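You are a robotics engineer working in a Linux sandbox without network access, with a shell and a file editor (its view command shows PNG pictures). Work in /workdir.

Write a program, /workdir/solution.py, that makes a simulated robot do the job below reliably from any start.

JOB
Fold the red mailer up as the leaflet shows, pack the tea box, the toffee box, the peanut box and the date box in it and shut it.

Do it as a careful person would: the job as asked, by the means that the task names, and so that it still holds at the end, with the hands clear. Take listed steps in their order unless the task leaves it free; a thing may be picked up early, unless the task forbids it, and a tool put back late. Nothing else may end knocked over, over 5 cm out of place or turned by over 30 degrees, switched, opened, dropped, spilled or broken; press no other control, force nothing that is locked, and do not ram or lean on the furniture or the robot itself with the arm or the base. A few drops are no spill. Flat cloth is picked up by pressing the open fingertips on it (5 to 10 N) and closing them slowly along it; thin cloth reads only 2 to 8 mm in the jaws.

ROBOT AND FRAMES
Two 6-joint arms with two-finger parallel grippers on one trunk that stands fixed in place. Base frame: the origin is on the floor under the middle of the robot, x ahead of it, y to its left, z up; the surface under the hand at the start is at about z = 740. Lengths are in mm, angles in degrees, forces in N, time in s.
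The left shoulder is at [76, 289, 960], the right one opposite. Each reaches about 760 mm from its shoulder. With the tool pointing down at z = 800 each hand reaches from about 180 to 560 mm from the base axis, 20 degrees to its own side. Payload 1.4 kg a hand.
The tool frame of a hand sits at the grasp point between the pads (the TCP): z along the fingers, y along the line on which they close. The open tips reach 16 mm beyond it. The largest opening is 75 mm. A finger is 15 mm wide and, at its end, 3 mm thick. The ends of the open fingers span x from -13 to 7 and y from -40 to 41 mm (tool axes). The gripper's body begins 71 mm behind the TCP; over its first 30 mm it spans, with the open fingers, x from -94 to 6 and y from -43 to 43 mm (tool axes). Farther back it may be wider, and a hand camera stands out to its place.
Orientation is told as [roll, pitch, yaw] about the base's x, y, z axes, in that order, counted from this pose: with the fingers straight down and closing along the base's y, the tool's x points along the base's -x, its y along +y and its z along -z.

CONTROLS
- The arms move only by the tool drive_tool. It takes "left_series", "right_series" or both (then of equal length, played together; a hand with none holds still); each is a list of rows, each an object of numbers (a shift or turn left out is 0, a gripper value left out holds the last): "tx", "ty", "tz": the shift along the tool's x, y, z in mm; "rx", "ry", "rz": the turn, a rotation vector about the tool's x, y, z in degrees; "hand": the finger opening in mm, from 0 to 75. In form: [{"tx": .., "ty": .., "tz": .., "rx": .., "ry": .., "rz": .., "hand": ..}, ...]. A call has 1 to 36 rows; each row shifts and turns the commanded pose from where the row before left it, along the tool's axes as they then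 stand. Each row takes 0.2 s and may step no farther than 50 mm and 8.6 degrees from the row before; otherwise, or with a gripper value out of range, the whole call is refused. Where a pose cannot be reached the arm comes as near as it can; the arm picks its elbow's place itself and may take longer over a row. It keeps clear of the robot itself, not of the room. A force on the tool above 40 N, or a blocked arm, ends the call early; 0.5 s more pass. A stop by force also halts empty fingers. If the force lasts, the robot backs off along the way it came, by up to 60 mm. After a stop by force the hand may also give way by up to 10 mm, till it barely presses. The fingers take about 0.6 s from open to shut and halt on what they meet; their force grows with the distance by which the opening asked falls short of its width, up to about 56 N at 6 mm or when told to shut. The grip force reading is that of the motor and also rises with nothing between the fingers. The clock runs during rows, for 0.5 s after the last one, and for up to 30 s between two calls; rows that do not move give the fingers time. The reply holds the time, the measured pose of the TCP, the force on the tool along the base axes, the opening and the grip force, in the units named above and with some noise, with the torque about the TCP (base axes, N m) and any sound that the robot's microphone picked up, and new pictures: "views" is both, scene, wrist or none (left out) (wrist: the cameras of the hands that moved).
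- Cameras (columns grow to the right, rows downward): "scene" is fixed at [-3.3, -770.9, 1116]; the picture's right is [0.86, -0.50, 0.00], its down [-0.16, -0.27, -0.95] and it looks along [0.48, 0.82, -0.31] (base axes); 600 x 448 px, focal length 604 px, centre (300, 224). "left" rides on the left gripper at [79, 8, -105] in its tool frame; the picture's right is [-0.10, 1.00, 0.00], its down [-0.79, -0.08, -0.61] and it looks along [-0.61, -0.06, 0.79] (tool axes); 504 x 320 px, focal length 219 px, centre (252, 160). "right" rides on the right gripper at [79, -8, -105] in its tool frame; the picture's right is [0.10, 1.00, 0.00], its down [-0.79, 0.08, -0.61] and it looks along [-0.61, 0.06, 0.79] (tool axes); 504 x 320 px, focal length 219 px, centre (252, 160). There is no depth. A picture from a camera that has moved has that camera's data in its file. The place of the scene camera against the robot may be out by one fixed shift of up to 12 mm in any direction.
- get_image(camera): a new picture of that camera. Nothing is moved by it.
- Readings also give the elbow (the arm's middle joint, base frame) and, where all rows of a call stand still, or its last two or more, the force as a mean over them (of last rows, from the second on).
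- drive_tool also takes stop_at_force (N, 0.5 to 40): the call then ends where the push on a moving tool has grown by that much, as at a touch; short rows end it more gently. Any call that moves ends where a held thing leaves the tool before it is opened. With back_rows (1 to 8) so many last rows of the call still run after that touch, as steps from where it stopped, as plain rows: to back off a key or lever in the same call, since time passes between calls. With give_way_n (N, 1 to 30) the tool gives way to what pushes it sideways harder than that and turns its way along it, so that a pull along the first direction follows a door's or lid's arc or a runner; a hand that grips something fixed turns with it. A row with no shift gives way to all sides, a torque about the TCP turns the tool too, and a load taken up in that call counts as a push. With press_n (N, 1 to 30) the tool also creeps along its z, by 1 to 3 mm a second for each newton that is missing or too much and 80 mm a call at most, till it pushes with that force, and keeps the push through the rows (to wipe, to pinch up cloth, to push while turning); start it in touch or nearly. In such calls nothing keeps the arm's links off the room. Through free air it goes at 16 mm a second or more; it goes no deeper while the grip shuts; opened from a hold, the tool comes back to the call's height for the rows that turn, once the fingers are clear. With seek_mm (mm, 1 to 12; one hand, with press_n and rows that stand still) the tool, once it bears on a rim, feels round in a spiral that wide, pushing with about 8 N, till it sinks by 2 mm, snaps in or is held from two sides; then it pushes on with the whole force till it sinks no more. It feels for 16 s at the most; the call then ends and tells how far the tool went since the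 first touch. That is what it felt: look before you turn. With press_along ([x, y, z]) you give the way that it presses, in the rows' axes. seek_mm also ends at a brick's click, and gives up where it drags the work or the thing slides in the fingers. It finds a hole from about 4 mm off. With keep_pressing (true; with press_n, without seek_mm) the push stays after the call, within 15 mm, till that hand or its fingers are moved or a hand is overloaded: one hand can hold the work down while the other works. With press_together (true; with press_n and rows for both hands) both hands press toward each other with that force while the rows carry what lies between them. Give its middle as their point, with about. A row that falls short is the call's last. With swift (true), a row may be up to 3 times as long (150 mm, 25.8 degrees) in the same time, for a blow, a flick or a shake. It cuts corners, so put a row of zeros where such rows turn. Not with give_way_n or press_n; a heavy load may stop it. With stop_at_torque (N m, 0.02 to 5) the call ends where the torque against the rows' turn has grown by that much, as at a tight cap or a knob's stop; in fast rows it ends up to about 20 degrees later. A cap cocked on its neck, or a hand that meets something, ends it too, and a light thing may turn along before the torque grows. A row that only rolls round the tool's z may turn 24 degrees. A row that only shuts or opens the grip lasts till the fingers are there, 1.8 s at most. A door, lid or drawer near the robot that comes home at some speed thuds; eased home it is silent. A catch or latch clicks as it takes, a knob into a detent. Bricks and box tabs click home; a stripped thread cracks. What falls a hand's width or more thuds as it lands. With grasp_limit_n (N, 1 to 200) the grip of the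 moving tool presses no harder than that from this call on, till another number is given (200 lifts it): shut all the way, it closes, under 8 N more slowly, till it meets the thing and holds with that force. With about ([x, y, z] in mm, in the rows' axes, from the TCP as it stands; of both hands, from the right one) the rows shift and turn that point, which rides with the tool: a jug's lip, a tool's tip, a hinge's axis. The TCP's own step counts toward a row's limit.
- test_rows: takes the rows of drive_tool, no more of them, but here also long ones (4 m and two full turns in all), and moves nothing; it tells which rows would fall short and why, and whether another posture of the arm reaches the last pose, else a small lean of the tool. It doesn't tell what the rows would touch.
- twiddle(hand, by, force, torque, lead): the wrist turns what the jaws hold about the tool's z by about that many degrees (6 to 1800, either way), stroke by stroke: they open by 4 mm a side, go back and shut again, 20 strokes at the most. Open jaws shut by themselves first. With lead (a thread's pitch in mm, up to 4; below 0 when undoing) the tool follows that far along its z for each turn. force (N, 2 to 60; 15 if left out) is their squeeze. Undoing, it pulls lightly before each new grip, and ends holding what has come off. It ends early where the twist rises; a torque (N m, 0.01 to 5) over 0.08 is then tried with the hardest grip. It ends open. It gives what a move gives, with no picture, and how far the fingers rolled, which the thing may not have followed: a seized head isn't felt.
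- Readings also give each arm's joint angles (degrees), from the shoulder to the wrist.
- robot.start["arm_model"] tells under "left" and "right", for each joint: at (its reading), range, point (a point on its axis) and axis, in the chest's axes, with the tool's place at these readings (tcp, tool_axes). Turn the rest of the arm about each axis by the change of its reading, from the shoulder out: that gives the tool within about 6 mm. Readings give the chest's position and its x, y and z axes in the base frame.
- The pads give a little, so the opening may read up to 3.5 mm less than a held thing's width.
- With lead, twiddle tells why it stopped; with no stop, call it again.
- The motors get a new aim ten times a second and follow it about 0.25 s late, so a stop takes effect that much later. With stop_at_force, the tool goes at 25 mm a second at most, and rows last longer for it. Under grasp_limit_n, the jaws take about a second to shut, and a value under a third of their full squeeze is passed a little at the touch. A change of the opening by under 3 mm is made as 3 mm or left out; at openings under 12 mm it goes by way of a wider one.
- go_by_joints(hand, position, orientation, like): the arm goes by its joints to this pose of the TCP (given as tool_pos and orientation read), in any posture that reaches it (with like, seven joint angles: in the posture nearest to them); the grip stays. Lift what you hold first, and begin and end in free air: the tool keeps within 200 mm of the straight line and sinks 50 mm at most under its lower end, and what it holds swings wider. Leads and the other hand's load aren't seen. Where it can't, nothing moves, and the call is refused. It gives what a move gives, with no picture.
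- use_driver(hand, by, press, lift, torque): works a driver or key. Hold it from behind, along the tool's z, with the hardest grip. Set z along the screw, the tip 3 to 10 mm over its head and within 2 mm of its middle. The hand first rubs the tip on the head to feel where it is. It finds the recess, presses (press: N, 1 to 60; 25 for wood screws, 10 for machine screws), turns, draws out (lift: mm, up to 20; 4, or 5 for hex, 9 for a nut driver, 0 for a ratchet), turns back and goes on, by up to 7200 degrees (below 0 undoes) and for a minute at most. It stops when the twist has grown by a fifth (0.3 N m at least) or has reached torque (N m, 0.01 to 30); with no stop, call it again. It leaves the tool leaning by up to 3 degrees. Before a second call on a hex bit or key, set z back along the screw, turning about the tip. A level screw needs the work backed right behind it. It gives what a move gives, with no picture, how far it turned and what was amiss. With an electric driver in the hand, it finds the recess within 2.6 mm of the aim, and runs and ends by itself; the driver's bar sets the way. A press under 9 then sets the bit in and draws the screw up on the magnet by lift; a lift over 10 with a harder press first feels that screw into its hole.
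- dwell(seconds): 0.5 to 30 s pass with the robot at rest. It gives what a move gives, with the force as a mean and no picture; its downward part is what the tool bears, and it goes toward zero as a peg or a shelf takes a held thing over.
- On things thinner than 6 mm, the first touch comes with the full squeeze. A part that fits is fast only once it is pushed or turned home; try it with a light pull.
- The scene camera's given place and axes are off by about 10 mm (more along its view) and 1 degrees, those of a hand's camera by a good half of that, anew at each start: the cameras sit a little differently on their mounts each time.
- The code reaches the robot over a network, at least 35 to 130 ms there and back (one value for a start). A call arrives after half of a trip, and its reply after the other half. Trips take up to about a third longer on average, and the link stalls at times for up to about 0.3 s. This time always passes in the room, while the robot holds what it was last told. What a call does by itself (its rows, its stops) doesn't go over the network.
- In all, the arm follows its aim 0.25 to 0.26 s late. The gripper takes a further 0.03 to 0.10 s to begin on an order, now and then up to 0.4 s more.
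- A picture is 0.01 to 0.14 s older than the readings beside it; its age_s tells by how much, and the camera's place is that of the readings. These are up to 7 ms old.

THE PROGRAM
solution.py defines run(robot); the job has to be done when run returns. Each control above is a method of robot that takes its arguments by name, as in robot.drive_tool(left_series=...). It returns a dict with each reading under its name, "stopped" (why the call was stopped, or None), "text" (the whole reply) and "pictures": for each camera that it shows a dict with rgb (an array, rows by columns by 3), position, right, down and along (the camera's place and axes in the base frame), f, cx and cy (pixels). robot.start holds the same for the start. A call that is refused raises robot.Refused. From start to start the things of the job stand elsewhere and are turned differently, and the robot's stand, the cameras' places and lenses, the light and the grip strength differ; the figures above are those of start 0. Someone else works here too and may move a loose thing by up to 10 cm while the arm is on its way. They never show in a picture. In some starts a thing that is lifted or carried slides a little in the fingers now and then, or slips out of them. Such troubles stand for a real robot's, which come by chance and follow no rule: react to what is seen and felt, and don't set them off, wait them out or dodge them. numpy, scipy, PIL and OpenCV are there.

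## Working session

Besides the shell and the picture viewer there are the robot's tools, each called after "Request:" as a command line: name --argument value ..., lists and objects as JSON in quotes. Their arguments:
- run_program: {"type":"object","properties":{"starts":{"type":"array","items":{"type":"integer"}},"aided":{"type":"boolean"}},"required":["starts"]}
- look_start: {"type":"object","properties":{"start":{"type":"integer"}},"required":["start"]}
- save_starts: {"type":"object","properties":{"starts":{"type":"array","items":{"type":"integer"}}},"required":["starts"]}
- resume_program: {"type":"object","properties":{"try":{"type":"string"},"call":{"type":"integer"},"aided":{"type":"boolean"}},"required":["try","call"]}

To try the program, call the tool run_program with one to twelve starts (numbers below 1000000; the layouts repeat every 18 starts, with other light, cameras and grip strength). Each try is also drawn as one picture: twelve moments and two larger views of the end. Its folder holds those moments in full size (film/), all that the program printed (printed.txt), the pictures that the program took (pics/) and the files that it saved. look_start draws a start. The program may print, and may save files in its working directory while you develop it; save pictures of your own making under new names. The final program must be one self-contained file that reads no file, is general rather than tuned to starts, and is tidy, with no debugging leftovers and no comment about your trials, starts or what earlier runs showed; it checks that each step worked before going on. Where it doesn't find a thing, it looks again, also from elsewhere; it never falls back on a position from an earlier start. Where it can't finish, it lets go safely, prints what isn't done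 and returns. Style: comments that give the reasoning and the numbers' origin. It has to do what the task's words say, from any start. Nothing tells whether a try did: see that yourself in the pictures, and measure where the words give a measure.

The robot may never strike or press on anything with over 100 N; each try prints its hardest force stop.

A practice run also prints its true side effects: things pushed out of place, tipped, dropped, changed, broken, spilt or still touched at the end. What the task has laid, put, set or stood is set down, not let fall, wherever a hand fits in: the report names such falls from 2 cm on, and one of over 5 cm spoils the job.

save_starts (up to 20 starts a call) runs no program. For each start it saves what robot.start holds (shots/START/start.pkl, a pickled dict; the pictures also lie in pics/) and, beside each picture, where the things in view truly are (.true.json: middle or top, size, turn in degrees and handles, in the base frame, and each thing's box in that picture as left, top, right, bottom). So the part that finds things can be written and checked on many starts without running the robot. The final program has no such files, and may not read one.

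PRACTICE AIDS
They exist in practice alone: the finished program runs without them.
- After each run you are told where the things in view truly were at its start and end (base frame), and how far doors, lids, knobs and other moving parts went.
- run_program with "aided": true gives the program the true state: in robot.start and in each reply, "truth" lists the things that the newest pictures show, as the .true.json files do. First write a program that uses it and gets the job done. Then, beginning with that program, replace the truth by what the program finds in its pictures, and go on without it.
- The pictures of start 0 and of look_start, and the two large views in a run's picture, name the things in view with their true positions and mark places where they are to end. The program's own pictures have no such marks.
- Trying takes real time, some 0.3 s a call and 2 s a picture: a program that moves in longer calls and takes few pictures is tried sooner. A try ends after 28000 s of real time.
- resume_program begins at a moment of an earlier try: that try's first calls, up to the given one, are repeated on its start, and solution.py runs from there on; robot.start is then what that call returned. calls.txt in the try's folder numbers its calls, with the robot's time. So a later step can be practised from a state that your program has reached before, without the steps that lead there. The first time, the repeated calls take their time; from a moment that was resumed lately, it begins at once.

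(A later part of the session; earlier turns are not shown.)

```bash
cd /workdir && cat dev/geo.py dev/plan.py dev/mont.py dry o p tmp/fake.py tmp/filt.py tmp/col.py; ls runs/044_start17 runs/045_start0; python3 -c "
import json
d=json.load(open('shots/0/pics/000_scene.true.json'))
for t in d['things']: print(t)
"
```

```text
"""offline model: mailer panels (frame: x toward lid, y left, z=0 table), hands, arms; distances and drawing"""
import numpy as np, cv2
from kin import *
from scipy.spatial import ConvexHull
def _p(uv,s): return np.array([(v,s*u) for u,v in uv],float)
def _sym(uv): return np.vstack([_p(uv,1),_p(uv,-1)[::-1]])
PAN={'base':(None,None,None,_sym([(93,-51.5),(93,51.5)])),
 'FW':('base',(-51.5,0),(0,1),_sym([(90,-111.8),(90,-51.5)])),
 'BW':('base',(51.5,0),(0,-1),_sym([(90,51.5),(90,112.4)])),
 'LID':('BW',(112.4,0),(0,-1),_sym([(82,112.4),(82,212)])),
 'TF':('LID',(212,0),(0,-1),_sym([(76,212),(76,248),(73,257),(67,263.5),(58,266.6)]))}
for n,s in (('L',1),('R',-1)):
    ear=[(90,55),(131,55),(135,59),(135,95),(110,109.7),(90,110.3)]
    PAN[n+'FE']=('FW',(0,90*s),(s,0),_p([(u,-v) for u,v in ear],s))
    PAN[n+'BE']=('BW',(0,90*s),(s,0),_p(ear,s))
    PAN[n+'OW']=('base',(0,93.25*s),(s,0),_p([(93.25,-53),(154.4,-53),(154.4,53),(93.25,53)],s))
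    PAN[n+'WT']=(n+'OW',(0,154.4*s),(s,0),_p([(154.4,-49.3),(161.1,-49),(161.1,49),(154.4,49.3)],s))
    PAN[n+'IW']=(n+'WT',(0,161.1*s),(s,0),_p([(161.1,-49),(218,-46),(218,46),(161.1,49)],s))
    PAN[n+'LW']=('LID',(0,82*s),(s,0),_p([(82,113),(93,117),(102,122.5),(112,131.5),(122,143.5),(132,157),(132,186.5),(82,204)],s))
def frames(A):
    F={'base':np.eye(4)}
    for k,(par,piv,ax,_) in PAN.items():
        if par:
            c=np.r_[piv,1.5]; R=Rv(np.r_[ax,0.]*A.get(k,0)); F[k]=F[par]@T(R,c-R@c)
    return F
def xf(M,P): return np.asarray(P)@M[:3,:3].T+M[:3,3]
def boxpts(x,y,z): return np.array([(a,b,c) for a in x for b in y for c in z],float)
def cyl(a,b,r,n=10):
    a=np.array(a,float);b=np.array(b,float); d=unit(b-a); u=unit(np.cross(d,[.3,.5,.8])); v=np.cross(d,u)
    t=np.arange(n)*2*np.pi/n; c=r*(np.cos(t)[:,None]*u+np.sin(t)[:,None]*v); return np.vstack([a+c,b+c])
LEV=[(16,-3,2.5),(-10,-23,8),(-30,-43,14.5),(-42,-63,19),(-50,-92,21),(-62,-92,21)]
def handparts(h,w):
    P={}
    for s in (1,-1):
        for i,(a,b) in enumerate(zip(LEV,LEV[1:])):
            P[f'f{"+" if s>0 else "-"}{i}']=np.array([(x,s*(w/2+t),z) for z,x0,th in (a,b) for x in (7,x0) for t in (0,th)],float)
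    P['body']=boxpts((-94,7),(-43,43),(-62,-100))
    P['wrist']=cyl((-44,0,-100),(-44,0,-166),31)
    P['cam']=boxpts((74,104),(8*SG[h]-15,8*SG[h]+15),(-103,-133))
    P['stalk']=boxpts((-10,80),(-12,12),(-112,-135))
    return P
def armparts(h,M):
    q,_=ik(h,M); F=chain(h,q)
    return {'j5':xf(F[4],cyl((0,0,-30),(0,0,40),32)),'j5m':xf(F[3],cyl((-88,0,73),(20,0,73),32)),'j4':xf(F[3],cyl((0,-40,0),(0,40,0),34)),
      'fore':xf(F[2],cyl((-55,0,20),(-60,0,245),33)),'upper':xf(F[1],cyl((0,0,0),(0,0,264),40))}
def solids(h,M,w,B,arm=True):
    S={k:xf(M,p) for k,p in handparts(h,w).items()}
    if arm: S.update({k:xf(inv(B),p) for k,p in armparts(h,B@M).items()})
    return S
def panels(A):
    F=frames(A); return {k:xf(F[k],np.vstack([np.c_[PAN[k][3],np.full(len(PAN[k][3]),z)] for z in (0,3)])) for k in PAN}
def dist(P,Q):
    """distance of two convex point sets (Frank-Wolfe GJK), negative = depth"""
    D=(P[:,None]-Q[None]).reshape(-1,3); H=ConvexHull(D); e=H.equations[:,3].max()
    return e   # lower bound when apart, exact depth when overlapping
def near(S1,S2,lim=8,skip=()):
    out={}
    for a,P in S1.items():
        for b,Q in S2.items():
            if b in skip or (P.min(0)-Q.max(0)).max()>lim or (Q.min(0)-P.max(0)).max()>lim: continue
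            d=dist(P,Q)
            if d<lim: out[a,b]=d
    return out
def world(B):
    return {'plat':xf(inv(B),boxpts((-200,140),(-400,400),(600,893))),'post':xf(inv(B),boxpts((-60,60),(-60,60),(893,1500)))}
def check(B,A,hands,lim=5,arms=25):
    S={h:solids(h,M,w,B) for h,(M,w) in hands.items()}; Pn=panels(A); msg=[]
    for h in S:
        m=margin(h,B@hands[h][0])
        if m<4: msg.append(f'{h[0]}:LIM{ik(h,B@hands[h][0])[0].round()}')
        best={}
        for (a,b),d in {**near(S[h],Pn,lim),**near(S[h],world(B),20)}.items():
            if d<best.get(b,(99,))[0]: best[b]=(d,a)
        msg+=[f'{h[0]}.{a}-{b}:{d:.0f}' for b,(d,a) in best.items()]
        z=min((P[:,2].min(),k) for k,P in S[h].items() if k[-1]!='0')
        if z[0]<lim: msg.append(f'{h[0]}.{z[1]}-table:{z[0]:.0f}')
    if len(S)==2:
        n=near(S['left'],S['right'],arms)
        if n: k=min(n,key=n.get); msg.append(f'ARMS {k[0]}-{k[1]}:{n[k]:.0f}')
    return ' '.join(msg)
def draw(B,A,hands,views=((200,25),(270,5),(180,89)),size=330,scale=0.6,centre=(0,0,90),title=''):
    sol=[(P,(200,50,50)) for P in panels(A).values()]
    for h,(M,w) in hands.items(): sol+=[(P,(90,140,230) if h=='left' else (90,200,110)) for P in solids(h,M,w,B).values()]
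    ims=[]
    for az,el in views:
        d=rz(az)@ry(-el)@[1.,0,0]; r=rz(az+90)@[1.,0,0]; u=np.cross(d,r)
        im=np.full((size,size,3),255,'u1'); Z=np.full((size,size),-1e9,'f4'); yy,xx=np.mgrid[:size,:size]
        for P,col in sol:
            Q=(P-centre)@np.array([r*scale,-u*scale,d*scale]).T+[size/2,size/2,0]; H=ConvexHull(Q)
            for sx,eq in zip(H.simplices,H.equations):
                if eq[2]<0.02: continue
                m=np.zeros((size,size),'u1'); cv2.fillConvexPoly(m,(Q[sx,:2]*16).astype('i4'),1,shift=4); i=np.nonzero(m)
                z=np.minimum(-(eq[0]*i[1]+eq[1]*i[0]+eq[3])/eq[2],Q[sx,2].max()); k=z>Z[i]; j=(i[0][k],i[1][k]); Z[j]=z[k]
                im[j]=np.array(col)*(0.55+0.45*abs(eq[:3]@unit([.4,-.5,.77])))
        ims.append(im)
    im=np.hstack(ims); cv2.putText(im,title,(4,14),0,.45,(0,0,0)); return im
def sheet(ims,cols=2,path='/workdir/tmp/m.png'):
    ims=list(ims)+[0*ims[0]+255]*(-len(ims)%cols)
    cv2.imwrite(path,np.vstack([np.hstack(ims[i:i+cols]) for i in range(0,len(ims),cols)])[...,::-1])
def clearance(B,As,h,M,w,other=None,skip=(),lim=30):
    """least clearance (capped) of a hand to panels in the states As, platform, table, joint limits and the other arm"""
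    S=solids(h,M,w,B); c={'lim':margin(h,B@M)*2}
    for A in As:
        for (a,b),d in near(S,panels(A),lim).items():
            if b in skip and a[0]=='f' and a[-1]=='0': continue
            c[a+'-'+b]=min(d,c.get(a+'-'+b,99))
    for (a,b),d in near(S,world(B),lim).items(): c[a+'-'+b]=d
    for k,P in S.items():
        if k[-1]!='0': c[k+'-table']=P[:,2].min()-(18 if k[0]!='f' else -5)
    for o in other or []:
        for (a,b),d in near(S,solids('left' if h=='right' else 'right',*o,B),lim+15).items(): c[a+'-o.'+b]=min(d-15,c.get(a+'-o.'+b,99))
    return sorted((round(v),k) for k,v in c.items())[:4]
def search(f,x0,sd,n=150,seed=0):
    rng=np.random.default_rng(seed); x=np.array(x0,float); sc=lambda c:-np.log(sum(np.exp(-min(v,40)/4) for v,_ in c))*4; best=f(x)
    for i in range(n):
        y=x+np.array(sd)*rng.normal(size=len(x))*(1-i/n*.8)*(rng.random(len(x))<.6); c=f(y)
        if c and sc(c)>sc(best): x,best=y,c
    return x.round(),best
"""fast clearance of hands to panels / each other / room, and a small optimiser"""
import numpy as np, functools, cv2
from core import *
import geo
from scipy.spatial import ConvexHull
def _edges(P,step=9):
    H=ConvexHull(P); E=set()
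    for i,(sx,nb) in enumerate(zip(H.simplices,H.neighbors)):
        for k in range(3):
            if abs(H.equations[i,:3]@H.equations[nb[k],:3])<.999: E.add(tuple(sorted(np.delete(sx,k))))
    return np.unique(np.vstack([np.linspace(P[a],P[b],int(np.linalg.norm(P[a]-P[b])/step)+2) for a,b in E]).round(1),axis=0)
def _planes(P): return np.unique(ConvexHull(P).equations.round(3),axis=0)
class Solid:
    def __init__(s,parts,step=12):
        s.names=list(parts); pl=[_planes(P) for P in parts.values()]; s.cut=np.cumsum([0]+[len(p) for p in pl])[:-1]; s.pl=np.vstack(pl).astype('f4')
        pts=[_edges(P,step) for P in parts.values()]; s.pts=np.vstack(pts); s.own=np.repeat(np.arange(len(pts)),[len(p) for p in pts])
    def sd(s,X): return np.maximum.reduceat(X.astype('f4')@s.pl[:,:3].T+s.pl[:,3],s.cut,axis=1)
@functools.lru_cache(None)
def hand(h,w): return Solid(geo.handparts(h,w))
def _grid(poly,step=7):
    out=[np.linspace(a,b,int(np.linalg.norm(a-b)/3)+2) for a,b in zip(poly,np.roll(poly,1,0))]
    g=np.mgrid[-270:270:step*2,-230:230:step*2].reshape(2,-1).T
    out.append(np.array([p for p in g if cv2.pointPolygonTest(poly.astype('f4'),tuple(map(float,p)),False)>0]).reshape(-1,2))
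    P=np.vstack(out); return np.c_[P,np.full(len(P),1.5)]
PP={k:_grid(v[3]) for k,v in geo.PAN.items()}; PN=list(PP); POWN=np.repeat(np.arange(len(PP)),[len(p) for p in PP.values()])
@functools.lru_cache(4096)
def _card(items):
    F=geo.frames(dict(items)); return np.vstack([geo.xf(F[k],PP[k]) for k in PP])
def card(A): return _card(tuple(sorted(A.items())))
def arm(h,M):
    F=chain(h,ik(h,M)[0]); L=lambda f,a,b,n:geo.xf(f,np.linspace(a,b,n))
    return np.vstack([L(F[4],(0,0,-10),(0,0,30),2),L(F[3],(-64,0,73),(0,0,73),4),L(F[3],(0,-15,0),(0,15,0),2),L(F[2],(-55,0,20),(-60,0,245),8)]),36
POSES=[T(rz(a),[410+x,y,740]) for x,y,a in ((0,0,0),(15,15,6),(-15,15,-6),(15,-15,-6),(-15,-15,6))]
def clear(A,hands,touch={},poses=POSES):
    """hands: {h:(Way,opening)}; touch: {h:panels that the fingertips may touch}"""
    c={}; C=card(A); B=poses[0]; W={}; AR={}
    for h,(w,op) in hands.items():
        S=hand(h,int(round(op/3)*3)); M=w.M; X=geo.xf(inv(M),C); k=(np.abs(X[:,1])<100)&(np.abs(X[:,0])<140)&(X[:,2]<50)
        if k.any():
            D=S.sd(X[k])-1.5; own=POWN[k]
            for p in np.unique(own):
                d=D[own==p].min(0)
                if PN[p] in touch.get(h,()):
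                    for i,n in enumerate(S.names):
                        if n[0]=='f': d[i]+=12 if n[-1]=='0' else 5
                c[f'{h[0]}.{S.names[d.argmin()]}-{PN[p]}']=d.min()+(10 if PN[p] in ('base','ROW','LOW') and PN[p] not in touch.get(h,()) and A.get(PN[p],0)==0 else 0)
        W[h]=P=geo.xf(M,S.pts); isf=np.array([n[0]=='f' for n in S.names])[S.own]
        k=S.pts[:,2]<-9; c[h[0]+'.table']=(P[k,2]-np.where(isf[k],-3,12)).min()
        a,r=arm(h,B@M); AR[h]=a=geo.xf(inv(B),a)
        c[h[0]+'.arm-card']=np.sqrt(((a[:8,None]-C[None,::3])**2).sum(2).min())-r
        Pb=geo.xf(B,P); ab=geo.xf(B,a)
        c[h[0]+'.plat']=min(np.maximum(Pb[:,0]-140,Pb[:,2]-893).min(),np.maximum(ab[:,0]-140,ab[:,2]-893).min()-r)-25
        m=[]
        for Bp in poses:
            Wb=w.to(Bp); q,over=ik(h,Wb.M); cq=q+jac(h,q,w.tip)[:3].T@Wb.F/KP if w.F.any() else q
            mm=np.minimum(np.minimum(q,cq)-LIM[:,0],LIM[:,1]-np.maximum(q,cq)); mm[2]=min(q[2],cq[2])-A2-12; m.append(mm-over)
        m=np.min(m,0); c[f'{h[0]}.j{m.argmin()+1}']=(m.min()-4)*3
    if len(hands)==2:
        for h,(w,op) in hands.items():
            S=hand(h,int(round(op/3)*3)); o=OTHER[h]; Mi=inv(w.M)
            D=S.sd(geo.xf(Mi,W[o])).min(0); c[f'{h[0]}.{S.names[D.argmin()]}-hand']=D.min()-12
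            c[f'{h[0]}.hand-arm']=S.sd(geo.xf(Mi,AR[o])).min()-36-15
        c['arms']=np.sqrt(((AR['left'][:,None]-AR['right'][None])**2).sum(2).min())-72-20
    return c
def worst(states,n=5):
    c={}
    for i,st in enumerate(states):
        for k,v in clear(*st).items():
            if v<c.get(k,(99,))[0]: c[k]=(v,i)
    return sorted((round(float(v),1),k,i) for k,(v,i) in c.items())[:n]
def optimise(f,x0,sd,gens=14,pop=24,seed=0,pen=None,cap=25):
    names=list(x0); x=np.array([x0[k] for k in names],float); s=np.array([sd.get(k,0) if isinstance(sd,dict) else sd for k in names],float); rng=np.random.default_rng(seed)
    def sc(y):
        p=dict(zip(names,y)); c=worst(f(**p),10)
        return -np.log(sum(np.exp(-min(v,cap)/3) for v,_,_ in c))*3-(pen(**p) if pen else 0)
    best=(sc(x),x)
    for g in range(gens):
        Y=x+s*rng.normal(size=(pop,len(x))); v=np.array([sc(y) for y in Y]); o=np.argsort(-v)[:pop//4]
        if v[o[0]]>best[0]: best=(v[o[0]],Y[o[0]])
        s=.65*s+.35*np.sqrt(((Y[o]-x)**2).mean(0)); x=Y[o].mean(0)
    if sc(x)>best[0]: best=(sc(x),x)
    p={k:int(round(v)) for k,v in zip(names,best[1])}; print(p,worst(f(**p))); return p
def ori(tx,ty,xaz):
    """hand whose body lies tx deg toward +x and ty deg toward +y of its tip, camera side toward azimuth xaz"""
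    return axes(V(-np.tan(np.radians(tx)),-np.tan(np.radians(ty)),-1),x=dirn(xaz))
def show(states,idx=None,**kw):
    geo.sheet([geo.draw(POSES[0],st[0],{h:(w.M,op) for h,(w,op) in st[1].items()},title=str(i),size=260,scale=.55,**kw) for i,st in enumerate(states) if idx is None or i in idx])
import sys,glob,cv2,numpy as np,os
def mont(files,out,cols=3,scale=1.0,crop=None):
    ims=[]
    for f in files:
        im=cv2.imread(f) if isinstance(f,str) else f
        if crop: im=im[crop[1]:crop[3],crop[0]:crop[2]]
        im=cv2.resize(im,None,fx=scale,fy=scale,interpolation=cv2.INTER_CUBIC if scale>1 else cv2.INTER_AREA)
        if isinstance(f,str): cv2.putText(im,os.path.basename(f)[:-4],(3,14),0,0.5,(0,255,255),1)
        ims.append(im)
    h=max(i.shape[0] for i in ims); w=max(i.shape[1] for i in ims)
    rows=(len(ims)+cols-1)//cols
    W=np.zeros((rows*h,cols*w,3),np.uint8)
    for k,i in enumerate(ims): W[k//cols*h:k//cols*h+i.shape[0],k%cols*w:k%cols*w+i.shape[1]]=i
    cv2.imwrite(out,W)
if __name__=='__main__':
    import argparse
    p=argparse.ArgumentParser(); p.add_argument('f',nargs='+'); p.add_argument('-c',type=int,default=3); p.add_argument('-s',type=float,default=1); p.add_argument('-x',default=None); p.add_argument('-o',default='/workdir/tmp/m.png')
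    a=p.parse_args(); mont(a.f,a.o,a.c,a.s,[int(v) for v in a.x.split(',')] if a.x else None)
#!/usr/bin/env python3
import sys,os,pickle; sys.path.insert(0,'/workdir/dev'); sys.path.insert(0,'/workdir')
from core import *
class Fake:
    Refused=Exception; dry=True
    def __init__(s,st): s.start=st; s.r=dict(st); s.r['pictures']={}; s.t=0
    def drive_tool(s,**kw):
        b=robot_b[0]
        for h in SG:
            for row in kw.get(h+'_series',[]):
                if 'hand' in row: s.r[h+'_opening']=row['hand']
            M=fk(h,ik(h,b.goal[h].M)[0]-b.cal[h]); s.r[h+'_tool_pos']=list(M[:3,3]); s.r[h+'_orientation']=list(R2rpy(M[:3,:3]))
        s.t+=.6+.2*max(len(kw.get(h+'_series',[])) for h in SG); s.r['clock']=round(s.t,1)
        return dict(s.r)
    def dwell(s,seconds): s.t+=seconds; return dict(s.r)
    def get_image(s,camera): return dict(pictures={camera:s.start['pictures'][camera]},stopped=None)
import solution
os.chdir('/workdir/tmp')
f=Fake(pickle.load(open('/workdir/shots/17/start.pkl','rb'))); solution.run(f)
print('\n'.join(l[:220] for l in open('out.txt').read().splitlines() if not l.startswith('==')).replace('np.float64','')); print('dry time',round(f.t))
if len(sys.argv)>1:
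    import geo; I=robot_b[0].ims
    geo.sheet([geo.draw(*I[int(i)][:3],title=I[int(i)][3],size=280,scale=.52) for i in sys.argv[1:]])
#!/bin/bash
cat $(ls -d /workdir/runs/* | tail -1)/out.txt | cut -c1-220 | head -${1:-70}
#!/bin/bash
cd /workdir; D=$(ls -d /workdir/runs/* | tail -1); python3 dev/mont.py $(ls $D/pics/*.png | grep -v 000_ | tail -${1:-6}) "${@:2}"
import sys,os,pickle; sys.path.insert(0,'/workdir'); import solution,json
os.chdir('/workdir/tmp')
class F:
    def __init__(s,n):
        s.start=pickle.load(open(f'/workdir/shots/{n}/start.pkl','rb')); s.start['truth']=json.load(open(f'/workdir/shots/{n}/pics/000_scene.true.json'))['things']; s.n=0; s.t=0
    def drive_tool(s,**k): s.n+='views' in k; s.t+=.6+.2*len(list(k.values())[0]); return dict(stopped=None)
for n in (17,0,2,9,12,14): f=F(n); solution.run(f); print(f.n,f.t)
import sys,re
for l in sys.stdin:
    l=re.sub(r' [lr]\.f[+-][01]-\w+:-?\d+','',l.rstrip())
    if l.startswith('#') and l.rstrip().endswith(']'): continue
    print(l)
import sys; sys.path.insert(0,'dev'); sys.path.insert(0,'tmp')
from kin import *
import pickle,cv2,json
np.set_printoptions(precision=2,suppress=True,linewidth=200)
tiles={}
for n in range(18):
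    s=pickle.load(open(f'shots/{n}/start.pkl','rb'))
    for cam,c in s['pictures'].items():
        for t in json.load(open(f'shots/{n}/pics/000_{cam}.true.json'))['things']:
            if t['name'].endswith(' box') or t['name']=='red mailer':
                k=[k for k in t if 'box' in k][0]; l,u,r,d=[int(v) for v in t[k]]
                im=c['rgb'][max(u-2,0):d+3,max(l-2,0):r+3]
                if im.size>100: tiles.setdefault(t['name'],[]).append(im)
rows=[]
for k,L in tiles.items():
    st=[]
    for im in L:
        H=cv2.cvtColor(cv2.blur(im,(3,3)).astype('f4')/255,cv2.COLOR_RGB2HSV).reshape(-1,3); H=H[(H[:,1]>.3)&(H[:,2]>.1)]
        if len(H)<30: continue
        h=H[:,0]+360*(H[:,0]<20); st.append(np.r_[np.percentile(h,[10,50,90]),np.percentile(H[:,1],[25,50,90]),np.percentile(H[:,2],[5,90])])
    st=np.array(st); print(k,len(st)); print(np.percentile(st,[3,50,97],axis=0))
    rows.append(np.hstack([cv2.resize(L[i%len(L)],(60,50)) for i in range(24)]))
cv2.imwrite('tmp/m.png',np.vstack(rows)[...,::-1]); print(t)
runs/044_start17:
calls.txt
film
film.png
hist.pkl
log.pkl
out.txt
pics
printed.txt
solution.py

runs/045_start0:
cal.pkl
calls.txt
film
film.png
pics
printed.txt
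solution.py
{'name': 'red mailer', 'centre': [434.0, -33.0, 741.0], 'size': [186.0, 103.0, 3.0], 'yaw': -116.0, 'tilt': 0, 'foot_top_z': [740.0, 743.0], 'box': [268, 259, 343, 308]}
{'name': 'tea box', 'centre': [622.0, 195.0, 749.0], 'size': [60.0, 36.0, 18.0], 'yaw': 154.0, 'tilt': 0, 'foot_top_z': [740.0, 758.0], 'box': [309, 214, 341, 228]}
{'name': 'red mailer inside', 'top': [438.0, -34.0, 743.0], 'size': [142.0, 76.0], 'yaw': -116.0}
{'name': 'toffee box', 'centre': [391.0, 245.0, 749.0], 'size': [60.0, 36.0, 18.0], 'yaw': -84.0, 'tilt': 0, 'foot_top_z': [740.0, 758.0], 'box': [193, 221, 225, 242]}
{'name': 'peanut box', 'centre': [538.0, -379.0, 749.0], 'size': [60.0, 36.0, 18.0], 'yaw': 90.0, 'tilt': 0, 'foot_top_z': [740.0, 758.0], 'box': [496, 341, 560, 384]}
{'name': 'date box', 'centre': [623.0, -273.0, 749.0], 'size': [60.0, 36.0, 18.0], 'yaw': -30.0, 'tilt': 0, 'foot_top_z': [740.0, 758.0], 'box': [481, 300, 533, 323]}
{'name': 'red mailer front wall', 'centre': [361.0, 4.0, 741.0], 'moves': 'turns', 'axis': [0.44, 0.9, 0.0], 'pivot': [388.0, -10.0, 741.0], 'now': 0.0, 'shut_open': [90.0, 0.0], 'box': [227, 260, 270, 309]}
{'name': 'red mailer left front ear', 'centre': [412.0, 104.0, 741.0], 'handles': [[423.0, 117.0, 741.0]], 'moves': 'turns', 'axis': [0.9, -0.44, 0.0], 'pivot': [400.0, 85.0, 741.0], 'now': -0.0, 'shut_open': [90.0, 0.0], 'box': [233, 250, 266, 261]}
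{'name': 'red mailer right front ear', 'centre': [312.0, -98.0, 741.0], 'handles': [[308.0, -114.0, 741.0]], 'moves': 'turns', 'axis': [-0.9, 0.44, 0.0], 'pivot': [320.0, -76.0, 741.0], 'now': -0.0, 'shut_open': [90.0, 0.0], 'box': [228, 306, 268, 324]}
{'name': 'red mailer left outer wall', 'centre': [489.0, 78.0, 741.0], 'moves': 'turns', 'axis': [0.9, -0.44, 0.0], 'pivot': [476.0, 51.0, 741.0], 'now': -0.0, 'shut_open': [90.0, 0.0], 'box': [266, 247, 328, 260]}
{'name': 'red mailer right wall top', 'centre': [364.0, -174.0, 741.0], 'moves': 'turns', 'axis': [-0.9, 0.44, 0.0], 'pivot': [366.0, -171.0, 741.0], 'now': -0.0, 'shut_open': [90.0, 0.0], 'box': [273, 326, 347, 330]}
{'name': 'red mailer right outer wall', 'centre': [379.0, -144.0, 741.0], 'moves': 'turns', 'axis': [-0.9, 0.44, 0.0], 'pivot': [393.0, -116.0, 741.0], 'now': -0.0, 'shut_open': [90.0, 0.0], 'box': [269, 306, 350, 329]}
{'name': 'red mailer right inner wall', 'centre': [349.0, -204.0, 741.0], 'handles': [[339.0, -224.0, 741.0]], 'moves': 'turns', 'axis': [-0.9, 0.44, 0.0], 'pivot': [363.0, -177.0, 741.0], 'now': -0.0, 'shut_open': [90.0, 0.0], 'box': [273, 329, 352, 355]}
{'name': 'red mailer left wall top', 'centre': [504.0, 109.0, 741.0], 'moves': 'turns', 'axis': [0.9, -0.44, 0.0], 'pivot': [503.0, 106.0, 741.0], 'now': -0.0, 'shut_open': [90.0, 0.0], 'box': [269, 245, 323, 247]}
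{'name': 'red mailer left inner wall', 'centre': [519.0, 138.0, 741.0], 'handles': [[529.0, 158.0, 741.0]], 'moves': 'turns', 'axis': [0.9, -0.44, 0.0], 'pivot': [506.0, 112.0, 741.0], 'now': -0.0, 'shut_open': [90.0, 0.0], 'box': [269, 235, 322, 246]}
{'name': 'red mailer right back ear', 'centre': [456.0, -169.0, 741.0], 'handles': [[445.0, -183.0, 741.0]], 'moves': 'turns', 'axis': [-0.9, 0.44, 0.0], 'pivot': [468.0, -150.0, 741.0], 'now': 0.0, 'shut_open': [90.0, 0.0], 'box': [344, 304, 385, 322]}
```

```bash
cd /workdir && sed -i "s/if t\['name'\].endswith(' box') or t\['name'\]=='red mailer':/if 'box' in t and (t['name'].endswith(' box') or t['name']=='red mailer'):/" tmp/col.py && python3 tmp/col.py; cat runs/044_start17/solution.py; cat runs/044_start17/out.txt | cut -c1-170 | head -30; ls runs/0{36,38,39,40,41,42,43}_start17/solution.py
```

```text
red mailer 54
[[357.02 358.15 358.7    0.55   0.56   0.59   0.47   0.54]
 [360.67 361.31 361.86   0.59   0.6    0.62   0.56   0.64]
 [362.9  363.48 364.03   0.63   0.64   0.66   0.69   0.78]]
tea box 39
[[105.62 114.27 125.27   0.3    0.31   0.33   0.11   0.19]
 [133.85 136.9  142.57   0.32   0.33   0.37   0.16   0.49]
 [144.74 149.78 161.14   0.37   0.38   0.44   0.23   0.58]]
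toffee box 45
[[330.37 333.68 338.56   0.31   0.33   0.37   0.23   0.56]
 [342.09 343.88 346.36   0.33   0.36   0.41   0.32   0.87]
 [350.68 352.34 354.22   0.37   0.4    0.45   0.45   0.96]]
peanut box 46
[[31.34 36.33 38.82  0.42  0.46  0.55  0.24  0.72]
 [35.48 39.59 42.13  0.51  0.57  0.66  0.33  0.84]
 [39.75 43.54 46.17  0.61  0.65  0.73  0.42  1.  ]]
date box 43
[[274.52 281.75 283.82   0.31   0.32   0.36   0.12   0.22]
 [300.   301.71 305.56   0.33   0.37   0.42   0.18   0.49]
 [316.91 320.53 326.71   0.38   0.4    0.47   0.23   0.63]]
{'name': 'red mailer left lid wing', 'centre': [595.0, 128.0, 741.0], 'handles': [[605.0, 150.0, 741.0]], 'moves': 'turns', 'axis': [1.0, 0.0, 0.0], 'pivot': [593.0, 106.0, 741.0], 'now': 0.0, 'shut_open': [90.0, 0.0], 'box': [253, 169, 276, 196]}
import sys; sys.path.insert(0,'/workdir/dev')
from steps import *
def f(b):
    if b.dry: b.A.update(LOW=90,LWT=83,LIW=97,ROW=90,RWT=87,RIW=93)
    S=Side(b,'right'); pinch_front(S,LOW); tuck_crease(S); b.mark('tuck')
    wing_crease(S); S.move(Way((0,-220,140),ori(-15,-40,150))); unpinch(S,LOW); b.mark('rwing')
    if b.dry: b.A['RLW']=98
    S=Side(b,'left'); S.move(Way((0,-220,140),ori(-15,-40,180)),Way((0,220,140),ori(-15,40,180))); pinch_front(S,LOW); wing_crease(S); b.mark('lwing')
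    if b.dry: b.A['LLW']=98
    S.move(Way((0,-200,180),ori(-15,-40,180))); unpinch(S,LOW); S.move(hold=Way((-40,230,140),ori(-15,40,150))); b.mark('wings')
    shut(S); b.mark('shut')
run=session(f,42,'tray')
173 pinch l [-53.9  37.7  32.9] F [ -0.1   0.7 -13.9] op3 [416, 8, 742] -89.0  BW=89 FW=90 LBE=89 LFE=90 LIW=97 LLW=1 LOW=90 LWT=82 RBE=89 RFE=89 RIW=93 RLW=1 ROW=90 RWT=
175 gripped r [ 50.9 -51.9 190.8] F [-0.2 -0.3  0.2] op2 [416, 8, 742] -89.0  LID=2 TF=-2
176 25 r [ 40.6 -54.3 190.5] F [ 4.4  1.7 -1.4] op2 [416, 8, 742] -89.0  LID=4 TF=20
177 50 r [ 42.8 -54.1 185.6] F [ 5.9  2.9 -1.9] op2 [416, 8, 742] -89.0  BW=89 LID=-0 TF=45
178 80 r [ 57.1 -53.4 173.9] F [ 5.   1.7 -1.1] op2 [416, 8, 741] -89.0  BW=86 LID=-9 TF=74
179 110 r [ 79.  -54.4 157.3] F [ 5.1  1.8 -0.8] op2 [417, 8, 741] -89.0  BW=84 LID=-20 TF=103
181 back r [ 28.9 -51.6 184.9] F [ 2.2  2.1 -1.5] op2 [417, 8, 743] -89.0 2 BW=91 FW=91 LID=-2 TF=52
183 free r [   7.6 -162.5  197.4] F [ 1.9  1.6 -1. ] op30 [417, 8, 742] -89.0 1 LID=-5 TF=52
== mark tuck 183
184 behind r [  71.1 -121.7  110.6] F [-0.2 -0.1 -0.2] op0 [417, 8, 742] -89.0 1 FW=90
185 0 r [  36.  -119.3  111. ] F [-2.4 -0.4 -0.4] op0 [416, 8, 743] -89.0 2 FW=91 LID=-5 RLW=17
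186 12 r [  27.2 -118.4  110.1] F [-2.2  0.2 -0.5] op0 [416, 8, 743] -89.0 2 LID=-5 RLW=25
187 25 r [  18.6 -115.7  110.1] F [-2.   0.6 -0.1] op0 [416, 8, 744] -89.0 2 BW=95 LID=-5 RLW=35
188 40 r [  12.1 -111.6  110.2] F [-0.5  2.2  0.1] op0 [416, 7, 744] -89.0 2 LID=-5 RLW=46
189 55 r [   7.4 -103.7  110.4] F [-0.5  2.2  0.2] op0 [416, 7, 743] -89.0 2 LID=-5 RLW=61
190 open r [  6.8 -94.6 112.5] F [-0.2  1.7  0.2] op62 [416, 8, 742] -89.0  BW=92 FW=90 LID=1 RLW=78
191 90 r [  9.  -81.5 113. ] F [ 0.2  1.8 -0.1] op62 [416, 8, 742] -89.0  RLW=96
192 110 r [ 14.5 -69.  114. ] F [1.3 2.4 0.5] op62 [416, 8, 742] -89.0  LID=-0 RLW=113
193 130 r [ 25.1 -57.3 114.9] F [1.  1.5 0.1] op53 [416, 8, 741] -89.0  LID=-3 RLW=131
194 145 r [ 36.5 -50.8 114.7] F [ 0.8  1.1 -0. ] op44 [416, 8, 742] -89.0  BW=90 LID=-4 RLW=145
195 shut r [ 44.9 -44.7 111. ] F [-0.4  0.9 -1.3] op8 [416, 8, 742] -89.0  BW=92 LID=-1 RLW=172 TF=43
196 opened r [ 15.4 -58.7 109. ] F [0.6 0.3 0.3] op50 [416, 8, 742] -89.0  LID=-2 RLW=126
197 free r [  11.2 -142.   109.8] F [ 1.2  0.7 -0.1] op62 [416, 8, 742] -89.0  BW=90 RLW=91
== mark rwing 201
205 pinch r [-55.6 -41.6  30.7] F [ -0.5  -0.4 -14.2] op3 [412, 8, 742] -89.0  
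206 behind l [ 72.  119.7 112.2] F [ 0.9  0.2 -0.2] op0 [412, 8, 742] -89.0  
207 0 l [ 34.4 119.  110.5] F [-1.8  0.3 -0.4] op0 [412, 8, 743] -89.0 1 BW=94 FW=91 LID=-2 LLW=10
208 12 l [ 28.  118.5 110.7] F [-1.7 -0.5 -0.5] op0 [412, 8, 743] -89.0 2 LID=-2 LLW=15
209 25 l [ 19.7 115.8 110. ] F [-2.1 -0.6 -0.3] op0 [412, 8, 743] -89.0 2 LID=-2 LLW=27
210 40 l [ 12.7 111.  110.6] F [-1.8 -1.5 -0.3] op0 [412, 8, 743] -89.0 2 LID=-2 LLW=39
runs/036_start17/solution.py
runs/038_start17/solution.py
runs/039_start17/solution.py
runs/040_start17/solution.py
runs/041_start17/solution.py
runs/042_start17/solution.py
runs/043_start17/solution.py
```

View /workdir/tmp/m.png

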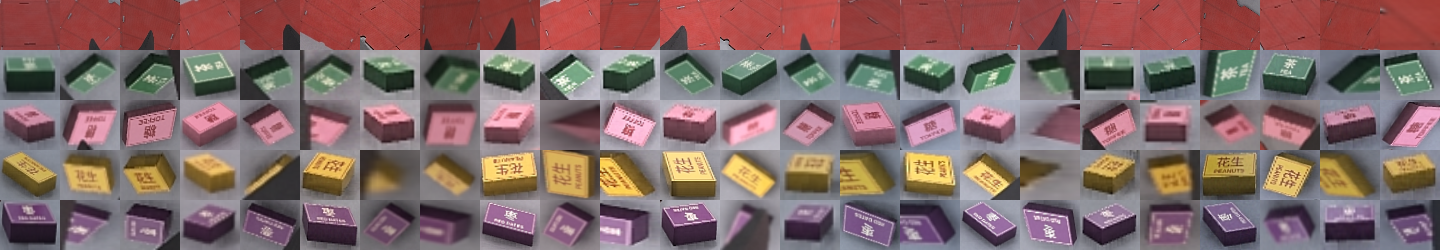

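```bash
cd /workdir && for n in 036 037 038 039 040 041 042; do echo "--- $n"; tail -n +3 runs/${n}_start17/solution.py; done; for n in 037 038 039; do echo "--- $n"; cut -c1-150 runs/${n}_start17/out.txt; done
```

```text
--- 036
def f(b):
    S=Side(b,'left'); d=V(-2,1,-1.6)
    side_roll(S,d); b.pic('left'); b.mark('side')
run=session(f,35,'raised')
--- 037
def f(b):
    S=Side(b,'left'); R=Side(b,'right'); d=V(-2,1,-1.6); at=side_at(d)
    if b.dry: b.A.update(FW=80,BW=80,RFE=89,RBE=80,LFE=90,LBE=90); b.r['right_opening']=0; b.robot.r['right_opening']=0
    w=at(90,90,90,40,10,0,pull=3); S.move(w,grip=0,wait=5,grasp_limit_n=8); S.st('shut')
    for F in (12,20): S.move(at(90,90,90,40,10,0,pull=F),wait=2); S.st(F,'LWT','LIW')
    S.move(at(90,90,90,40,10,0,pull=15))
    S.release(MID,(0,-20,80)); b.mark('free')
    fw=lambda a,Ft=0: Way(FW.pt(a,48,Y(-70),5),ori(-10,-30,-90),FW.F(a,0,Ft),A={'FW':max(a,80)})
    R.move([fw(60).by(30,-60,70,A={}),fw(60).by(0,-20,20,A={}),fw(60),fw(76)],mm=20); R.st('fw')
    for F in (1,2.5,4): R.move(fw(90,F),mm=6); R.st(F,'FW','LWT')
    R.move([fw(70),fw(55),fw(55).by(0,-110,30)],mm=15); R.st('fwfree','FW','LWT')
    bw=lambda a,Ft=0: Way(BW.pt(a,112,Y(-100),4),ori(12,-38,-95),BW.F(a,0,Ft),A={'BW':np.clip(a,80,92)})
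    s=bw(62); R.move([s.by(-40,-110,30,A={}),s.by(0,-70,10,A={}),s.by(0,-40,0,A={}),s,bw(75)])
    for F in (1,2,3): R.move(bw(92,F),mm=6); R.st(F,'BW','LWT')
    R.move([bw(70),bw(64),bw(64).by(0,-80,10)],mm=15); R.st('bwfree','FW','BW','LWT'); b.mark('upright')
    for F in (20,26,32): S.move(at(90,90,90,40,10,0,pull=F),wait=2); S.st(F,'LWT','LIW')
    S.move(w.by()); S.move(grip=26,wait=3); S.st('opened','LWT','LIW','FW','BW')
run=session(f,36,'rolled')
--- 038
def f(b):
    d=front_lift(b); b.mark('frontlift')
    if b.dry: b.A['FW']=45
    fw=b.A['FW']; back_lift(b); b.mark('backlift')
    d=V(0,0,-3); back_crease(b,d,46); b.mark('back')
    if b.dry: b.A['BW']=88
    front_crease(b,d,fw); b.mark('front')
    if b.dry: b.A['FW']=88
run=session(f,23,'canon')
--- 039
def f(b):
    d=V(0,0,-2)
    S=Side(b,'right'); S.move(Way((-20,-190,90),ori(-10,-35,-130))); ear(S,0,d)
    S.move(Way((-20,-190,90),ori(-10,-35,-130)))
    ear(S,1,d); b.mark('rears')
    S.move(Way((-20,-190,110),ori(-10,-30,-160)))
    S.release(FAR,(0,20,80)); b.fix()
    S=Side(b,'left'); S.press(FAR,op=60,via=[FAR.by(0,0,100)])
    ear(S,0,d); S.move(Way((-20,-190,90),ori(-10,-35,-130))); ear(S,1,d); b.mark('ears')
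    restore(S,d)
    S.move(Way((-30,-200,110),ori(-25,-15,-160))); S.release(FAR,(0,20,100)); b.fix(); b.mark('restored')
    d=side_lift(S); b.mark('lifted'); side_raise(S,d); b.mark('raised'); side_roll(S,d); b.pic('left'); b.mark('side')
run=session(f,38,'front')
--- 040
def f(b):
    S=Side(b,'left')
    d=side_lift(S); b.mark('lifted'); side_raise(S,d); b.mark('raised'); side_roll(S,d); b.pic('left'); b.mark('side')
run=session(f,39,'restored')
--- 041
def f(b):
    S=Side(b,'left'); d=V(0,.5,-1.3)
    S.move(hold=Way((-51.5,42,30),ori(0,25,90))); S.move(hgrip=30,wait=2); S.move(hold=MID.by(A={})); S.move(hold=MID,hgrip=0,grasp_limit_n=25,wait=4); S.move(hold=MID.by(F=(0,0,-16))); b.st('right','pinch')
    side_raise(S,d); b.mark('raised'); side_roll(S,d); b.pic('left'); b.mark('side')
run=session(f,40,'lifted')
--- 042
def f(b):
    S=Side(b,'left')
    if b.dry: b.A.update(LOW=90,LWT=83,LIW=97)
    S.move(Way((-40,-190,120),ori(-20,-20,-150)))
    S.move(hold=MID); S.move(hgrip=30,wait=2); S.move(hold=[MID.by(0,30,45,A={}),MID.by(0,130,80,A={})]); b.fix(); b.mark('left')
    S=Side(b,'right'); MID.p[1:]=36,36
    d=side_lift(S); b.mark('lifted'); side_raise(S,d); b.mark('raised'); side_roll(S,d)
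    if b.dry: b.A.update(ROW=90,RWT=83,RIW=97)
    S.move(Way((-40,-190,120),ori(-20,-20,-150)))
    S.move(hold=MID); S.move(hgrip=30,wait=2); S.move(hold=[MID.by(0,30,45,A={}),MID.by(0,130,80,A={})]); b.fix(); b.st('left','done'); b.pic('scene'); b.mark('tray')
run=session(f,41,'side')
--- 037
113 shut l [-14.2  82.6  18. ] F [-0.2  0.6 -1.3] op11 [412, 7, 741] -90.0  BW=80 FW=80 LBE=90 LFE=90 LID=1 LIW=107 LLW=2 LOW=90 LWT=70 RBE=80 RFE=89 
114 12 l [-16.9  84.3  14.7] F [-0.3  0.6 -9.9] op11 [412, 7, 741] -90.0  LIW=108 LWT=70
115 20 l [-22.5  87.1   6.6] F [ -2.3   1.5 -13.8] op10 [412, 7, 741] -90.0  LIW=109 LWT=69
== mark free 117
118 fw r [-76.4 -71.5  43.5] F [ 0.1 -1.1  2.5] op0 [399, 18, 742] -91.0  FW=81 LID=0 LIW=114 LWT=66
119 1 r [-66.6 -72.9  45.3] F [ 1.8 -0.1  1.5] op0 [402, 19, 742] -89.0  FW=84 LWT=66
120 2.5 r [-61.8 -73.   46.3] F [ 2.6 -0.   1.7] op0 [404, 20, 742] -88.0 1 FW=84 LWT=66
121 4 r [-54.5 -72.6  48.5] F [ 3.  -0.   1.9] op0 [408, 22, 743] -86.0 1 BW=81 FW=83 LWT=66
122 fwfree r [ -84.5 -179.1   68.5] F [-0.2 -0.5  1. ] op0 [405, 22, 741] -87.0  FW=83 LWT=66
124 1 r [  48.3 -100.7  113.5] F [-1.  -0.2  0.2] op0 [401, 21, 742] -90.0  BW=85 LID=3 LWT=66 RLW=7
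125 2 r [  42.7 -100.8  112.9] F [-1.2 -0.4  1. ] op0 [400, 21, 741] -90.0  BW=86 LWT=67
126 3 r [  34.7 -101.4  113. ] F [-1.1 -0.3  1. ] op0 [399, 20, 742] -91.0  BW=88 LIW=113 LWT=67 RLW=7
127 bwfree r [ 104.5 -180.6  114.5] F [-0.5 -0.2  0.7] op0 [399, 20, 741] -91.0  BW=88 FW=83 LID=1 LWT=67 RLW=1
== mark upright 127
128 20 l [-37.9  99.6  -0.2] F [ -0.5   0.5 -14.8] op9 [399, 20, 741] -91.0  LIW=113 LWT=67
129 26 l [-41.5 101.1  -2.4] F [ -1.4   1.  -20.1] op9 [399, 20, 741] -91.0  LIW=113 LWT=67
   ! None {'left hand out of reach, approached as far as the arm can': "row 1 (row 1: the arm would meet the robot's body; short by 31.0 mm and 6.0 de
Exception stopped ['f:18', 'move:84', 'move:106']
== mark end 130
--- 038
4 hold l [-12.6  12.9  -0.5] F [  0.1  -0.4 -21.7] op0 [411, 7, 741] -90.0  
5 touch r [-121.8  -14.6   -4.6] F [ 0.4  0.4 -1.1] op30 [411, 7, 741] -90.0  
6 slide r [-110.5  -16.2   -4.1] F [ 2.7  0.4 -3.8] op29 [411, 7, 741] -90.0  
8 up r [-97.  -16.4  32.5] F [ 7.2 -1.5  1.4] op30 [411, 7, 741] -90.0  FW=34
9 set r [-120.3  -16.    21.8] F [ 0.5  0.2 -0.3] op30 [411, 7, 741] -90.0  FW=15
11 under r [-111.8  -55.2   -1. ] F [1.4 0.1 0.5] op0 [411, 7, 741] -90.0  FW=13
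12 40 r [-101.7  -54.8   21.1] F [ 4.2 -0.1  0.8] op0 [411, 7, 741] -90.0  FW=34
13 84 r [-70.6 -56.   44.7] F [ 6.1  1.3 -5.1] op0 [411, 7, 741] -90.0  FW=72
14 free r [-111.8  -85.8   57.1] F [-0.1 -0.2  0.4] op0 [411, 7, 741] -90.0  FW=35
== mark frontlift 15
18 hold l [ 1.1 22.6 -1.6] F [  0.5   0.2 -22.6] op0 [411, 7, 741] -90.0  
19 touch r [ 201.6 -109.2   -4.5] F [-0.   0.1  0. ] op50 [411, 7, 741] -90.0  
20 slide r [ 192.9 -106.4   -5.2] F [-2.5  1.1 -3.6] op50 [411, 7, 741] -90.0  
22 first r [ 169.4 -104.7   72.9] F [-5.3  3.2 -1.1] op51 [411, 7, 741] -90.0  BW=22 LID=13 RLW=12
23 set r [ 200.3 -107.6   29.3] F [ 0.  -0.1  0.1] op50 [411, 7, 741] -90.0  BW=5 LID=-0 RLW=1
24 again r [ 192.  -101.5    1.5] F [-2.9  3.2 -3. ] op51 [411, 7, 741] -90.0  RLW=0
25 35 r [ 170.5 -102.7   70. ] F [-4.4  1.8 -0.9] op51 [411, 7, 741] -90.0  BW=26 LID=11 RLW=6
26 60 r [ 128.  -104.3  113.2] F [-3.6  0.5 -0.3] op50 [411, 7, 741] -90.0  BW=51
27 97 r [  43.4 -103.9  122.4] F [-2.3  0.3 -0.9] op50 [411, 7, 741] -90.0  BW=91 LID=5 RLW=7 TF=-3
29 free r [ 147.1 -165.4  112.4] F [-0.   0.3 -0.3] op50 [411, 7, 741] -90.0  BW=47 LID=1 RLW=2
30 free l [-1.7 80.1 94. ] F [ 0.6 -0.2 -0.9] op0 [411, 6, 741] -90.0  BW=46 LID=1
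== mark backlift 30
32 hold l [-10.9 155.9   0.1] F [  0.3  -0.  -21.3] op60 [411, 6, 742] -90.0  TF=-1
33 edge r [  93.6 -104.8  116.6] F [-1.   0.7 -2.1] op0 [411, 6, 742] -90.0  BW=75 LID=3
34 102 r [  23.9 -104.9  113.2] F [-1.1  0.9 -0.4] op0 [411, 6, 742] -90.0  BW=102 LID=5 RLW=8
35 115 r [  5.8 -83.3  90.3] F [-1.2  0.7 -0.8] op0 [411, 6, 742] -90.0  BW=118 RLW=3
36 128 r [  3.7 -64.6  68.6] F [-1.   0.4 -1.4] op0 [411, 6, 742] -90.0  BW=126 RLW=2
37 138 r [  5.  -55.7  54.4] F [-1.4  0.1 -1.4] op0 [411, 6, 742] -90.0  BW=133 LID=4
38 5 r [ -4.  -57.2  47. ] F [-3.4 -1.  -4.9] op0 [411, 6, 742] -90.0  BW=140 LBE=-6 LID=6 RBE=-6
39 7 r [ -7.6 -57.3  41.7] F [-3.6 -0.5 -9. ] op0 [411, 6, 742] -90.0  BW=144 LBE=-14 LID=10 RBE=-14
40 9 r [ -9.3 -57.3  39.2] F [ -4.   -0.4 -11.1] op0 [411, 6, 742] -90.0  BW=146 LBE=-19 RBE=-19
41 held r [-10.7 -57.5  37.3] F [-4.  -0.8 -9.7] op0 [411, 6, 742] -90.0  BW=148 LBE=-28 LID=8 RBE=-28
42 free r [  92.8 -172.6  133.4] F [ 0.2  0.2 -0.1] op0 [411, 6, 742] -90.0  BW=87 LBE=-12 LID=8 RBE=-12
== mark back 42
44 edge r [-62.  -57.4  44.6] F [ 3.   0.6 -0.7] op0 [415, 7, 742] -89.0  BW=88 FW=75
45 115 r [-32.7 -57.1  43.6] F [ 3.8  0.5 -2.3] op0 [415, 7, 742] -89.0  BW=86 FW=106
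46 130 r [-21.9 -56.9  37.8] F [ 2.9  0.1 -2.3] op0 [415, 7, 741] -89.0  FW=123
47 8 r [-13.1 -56.7  30. ] F [ 4.3  0.3 -6.7] op0 [415, 7, 741] -89.0  FW=138 LFE=-4 RFE=-3
48 11 r [-11.7 -57.   27.2] F [  5.6   0.7 -13. ] op0 [415, 7, 741] -89.0  FW=141 LFE=-8 RFE=-8
49 14 r [-10.1 -57.3  25.3] F [  5.9   0.6 -15.4] op0 [415, 7, 741] -89.0  FW=144 LFE=-14 RFE=-14
50 held r [ -8.9 -57.1  23.5] F [  5.6   0.5 -14.7] op0 [415, 7, 741] -89.0  FW=147 LFE=-24 RFE=-24
51 free r [ -74.  -116.    82.6] F [ 0.5  0.8 -1.8] op0 [415, 7, 742] -89.0  FW=86 LFE=-9 RFE=-9
== mark front 51
== mark end 51
--- 039
53 behind r [  77.2 -125.1   12.8] F [ 0.  -0.1 -0.3] op0 [415, 7, 742] -89.0  BW=85 FW=85 LBE=-12 LFE=-9 LID=8 RBE=-12 RFE=-9 RLW=1 TF=-1
54 40 r [  31.5 -119.9   11.2] F [-1.   0.8  0.2] op0 [415, 7, 742] -89.0  FW=86 RBE=46
55 80 r [  18.2 -100.6   12.4] F [ 0.1  1.8 -0.5] op0 [415, 7, 742] -89.0  RBE=81
56 120 r [ 21.4 -76.3  14.2] F [ 1.   1.7 -0.4] op0 [415, 7, 742] -89.0  BW=82 RBE=116
57 150 r [ 32.8 -64.6  13.3] F [ 1.9  2.3 -0.8] op0 [415, 7, 742] -89.0  BW=76 RBE=142
58 held r [ 32.8 -64.6  13.4] F [ 1.9  2.3 -0.8] op0 [415, 7, 742] -89.0  
59 free r [  22.6 -149.7   42.3] F [ 0.5  1.1 -0.8] op0 [415, 7, 742] -89.0  RBE=81
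61 behind r [ -78.  -125.9   10.9] F [-0.2 -0.2  0.6] op0 [415, 7, 742] -89.0  
62 40 r [ -34.3 -121.2   12.3] F [1.1 0.9 0.4] op0 [415, 7, 742] -89.0  FW=91 RFE=28
63 80 r [ -19.5 -102.2   11.5] F [ 0.8  2.4 -1.4] op0 [415, 7, 742] -89.0  FW=89 RFE=80
64 120 r [-21.9 -73.8  13.1] F [-0.3  1.1 -0.5] op0 [415, 7, 742] -89.0  FW=80 RFE=129
65 150 r [-37.8 -61.7  10.2] F [-0.6  0.8 -0.4] op0 [415, 7, 742] -89.0  FW=78 RFE=159
66 held r [-37.6 -61.7  10.4] F [-0.7  0.9 -0.4] op0 [415, 7, 742] -89.0  
67 free r [ -20.5 -148.8   42. ] F [ 1.   1.3 -1.8] op0 [415, 7, 742] -89.0  RFE=91
== mark rears 67
71 hold r [ -11.3 -158.4   -1.9] F [ -0.    1.2 -22.5] op60 [415, 7, 742] -89.0  BW=75
72 behind l [ 76.5 123.9  11.9] F [-0.1  0.7  0.1] op0 [415, 7, 742] -89.0  BW=76
73 40 l [ 34.3 118.9  12.8] F [-1.3 -0.7 -0.5] op0 [415, 7, 742] -89.0  BW=84 LBE=40
74 80 l [18.4 98.5 13.2] F [-0.6 -0.5  0.2] op0 [415, 7, 742] -89.0  LBE=80
75 120 l [20.9 75.  13.2] F [ 0.4 -0.7  0.1] op0 [415, 7, 742] -89.0  LBE=117
76 150 l [31.9 62.4 12.5] F [ 1.5 -1.4 -0.7] op0 [415, 7, 742] -89.0  BW=77 LBE=149
77 held l [31.5 61.9 12.4] F [ 1.4 -0.9 -0.2] op0 [415, 7, 742] -89.0  
78 free l [ 22.4 147.5  40.8] F [0.3 0.1 0.3] op0 [415, 7, 742] -89.0  BW=76 LBE=84
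80 behind l [-76.8 125.9  10.3] F [-0.4  0.4  1.3] op0 [415, 7, 742] -89.0  
81 40 l [-34.7 119.1  11.5] F [ 2.  -1.1 -0.6] op0 [415, 7, 742] -89.0  FW=91 LFE=36
82 80 l [-17.1  98.4  12.9] F [ 0.2 -0.9  0.1] op0 [415, 7, 742] -89.0  FW=89 LFE=86
83 120 l [-20.7  73.2  12.9] F [-0.3 -0.9 -0. ] op0 [415, 7, 742] -89.0  FW=82 LFE=126
84 150 l [-36.5  60.7  10.7] F [-0.5 -0.9 -0.7] op0 [415, 7, 742] -89.0  FW=79 LFE=155
85 held l [-36.5  60.7  11. ] F [-0.5 -0.9 -0.8] op0 [415, 7, 742] -89.0  
86 free l [-19.9 146.8  42. ] F [-0.5  0.9  1.6] op0 [415, 7, 742] -89.0  LFE=88
== mark ears 86
87 fw l [-52.4  68.8  47.9] F [ 1.1 -0.3 -0.5] op0 [415, 7, 742] -89.0  FW=93
90 bw l [ 44.6 102.7 120.1] F [-0.4 -0.4 -0.7] op0 [415, 7, 742] -89.0  BW=93 FW=88 LID=3 LLW=5
91 restored l [107.5 181.4 121.7] F [ 0.2 -0.3 -1.2] op0 [415, 7, 742] -89.0  BW=87 FW=86 LLW=1
== mark restored 93
   ! stopped in row 29 (right hand): the arm was blocked (forearm on something outside); the commanded pose is now the measured one {'the right forear
Exception stopped ['f:14', 'side_lift:139', 'press:89', 'move:85', 'move:109']
== mark end 94
```

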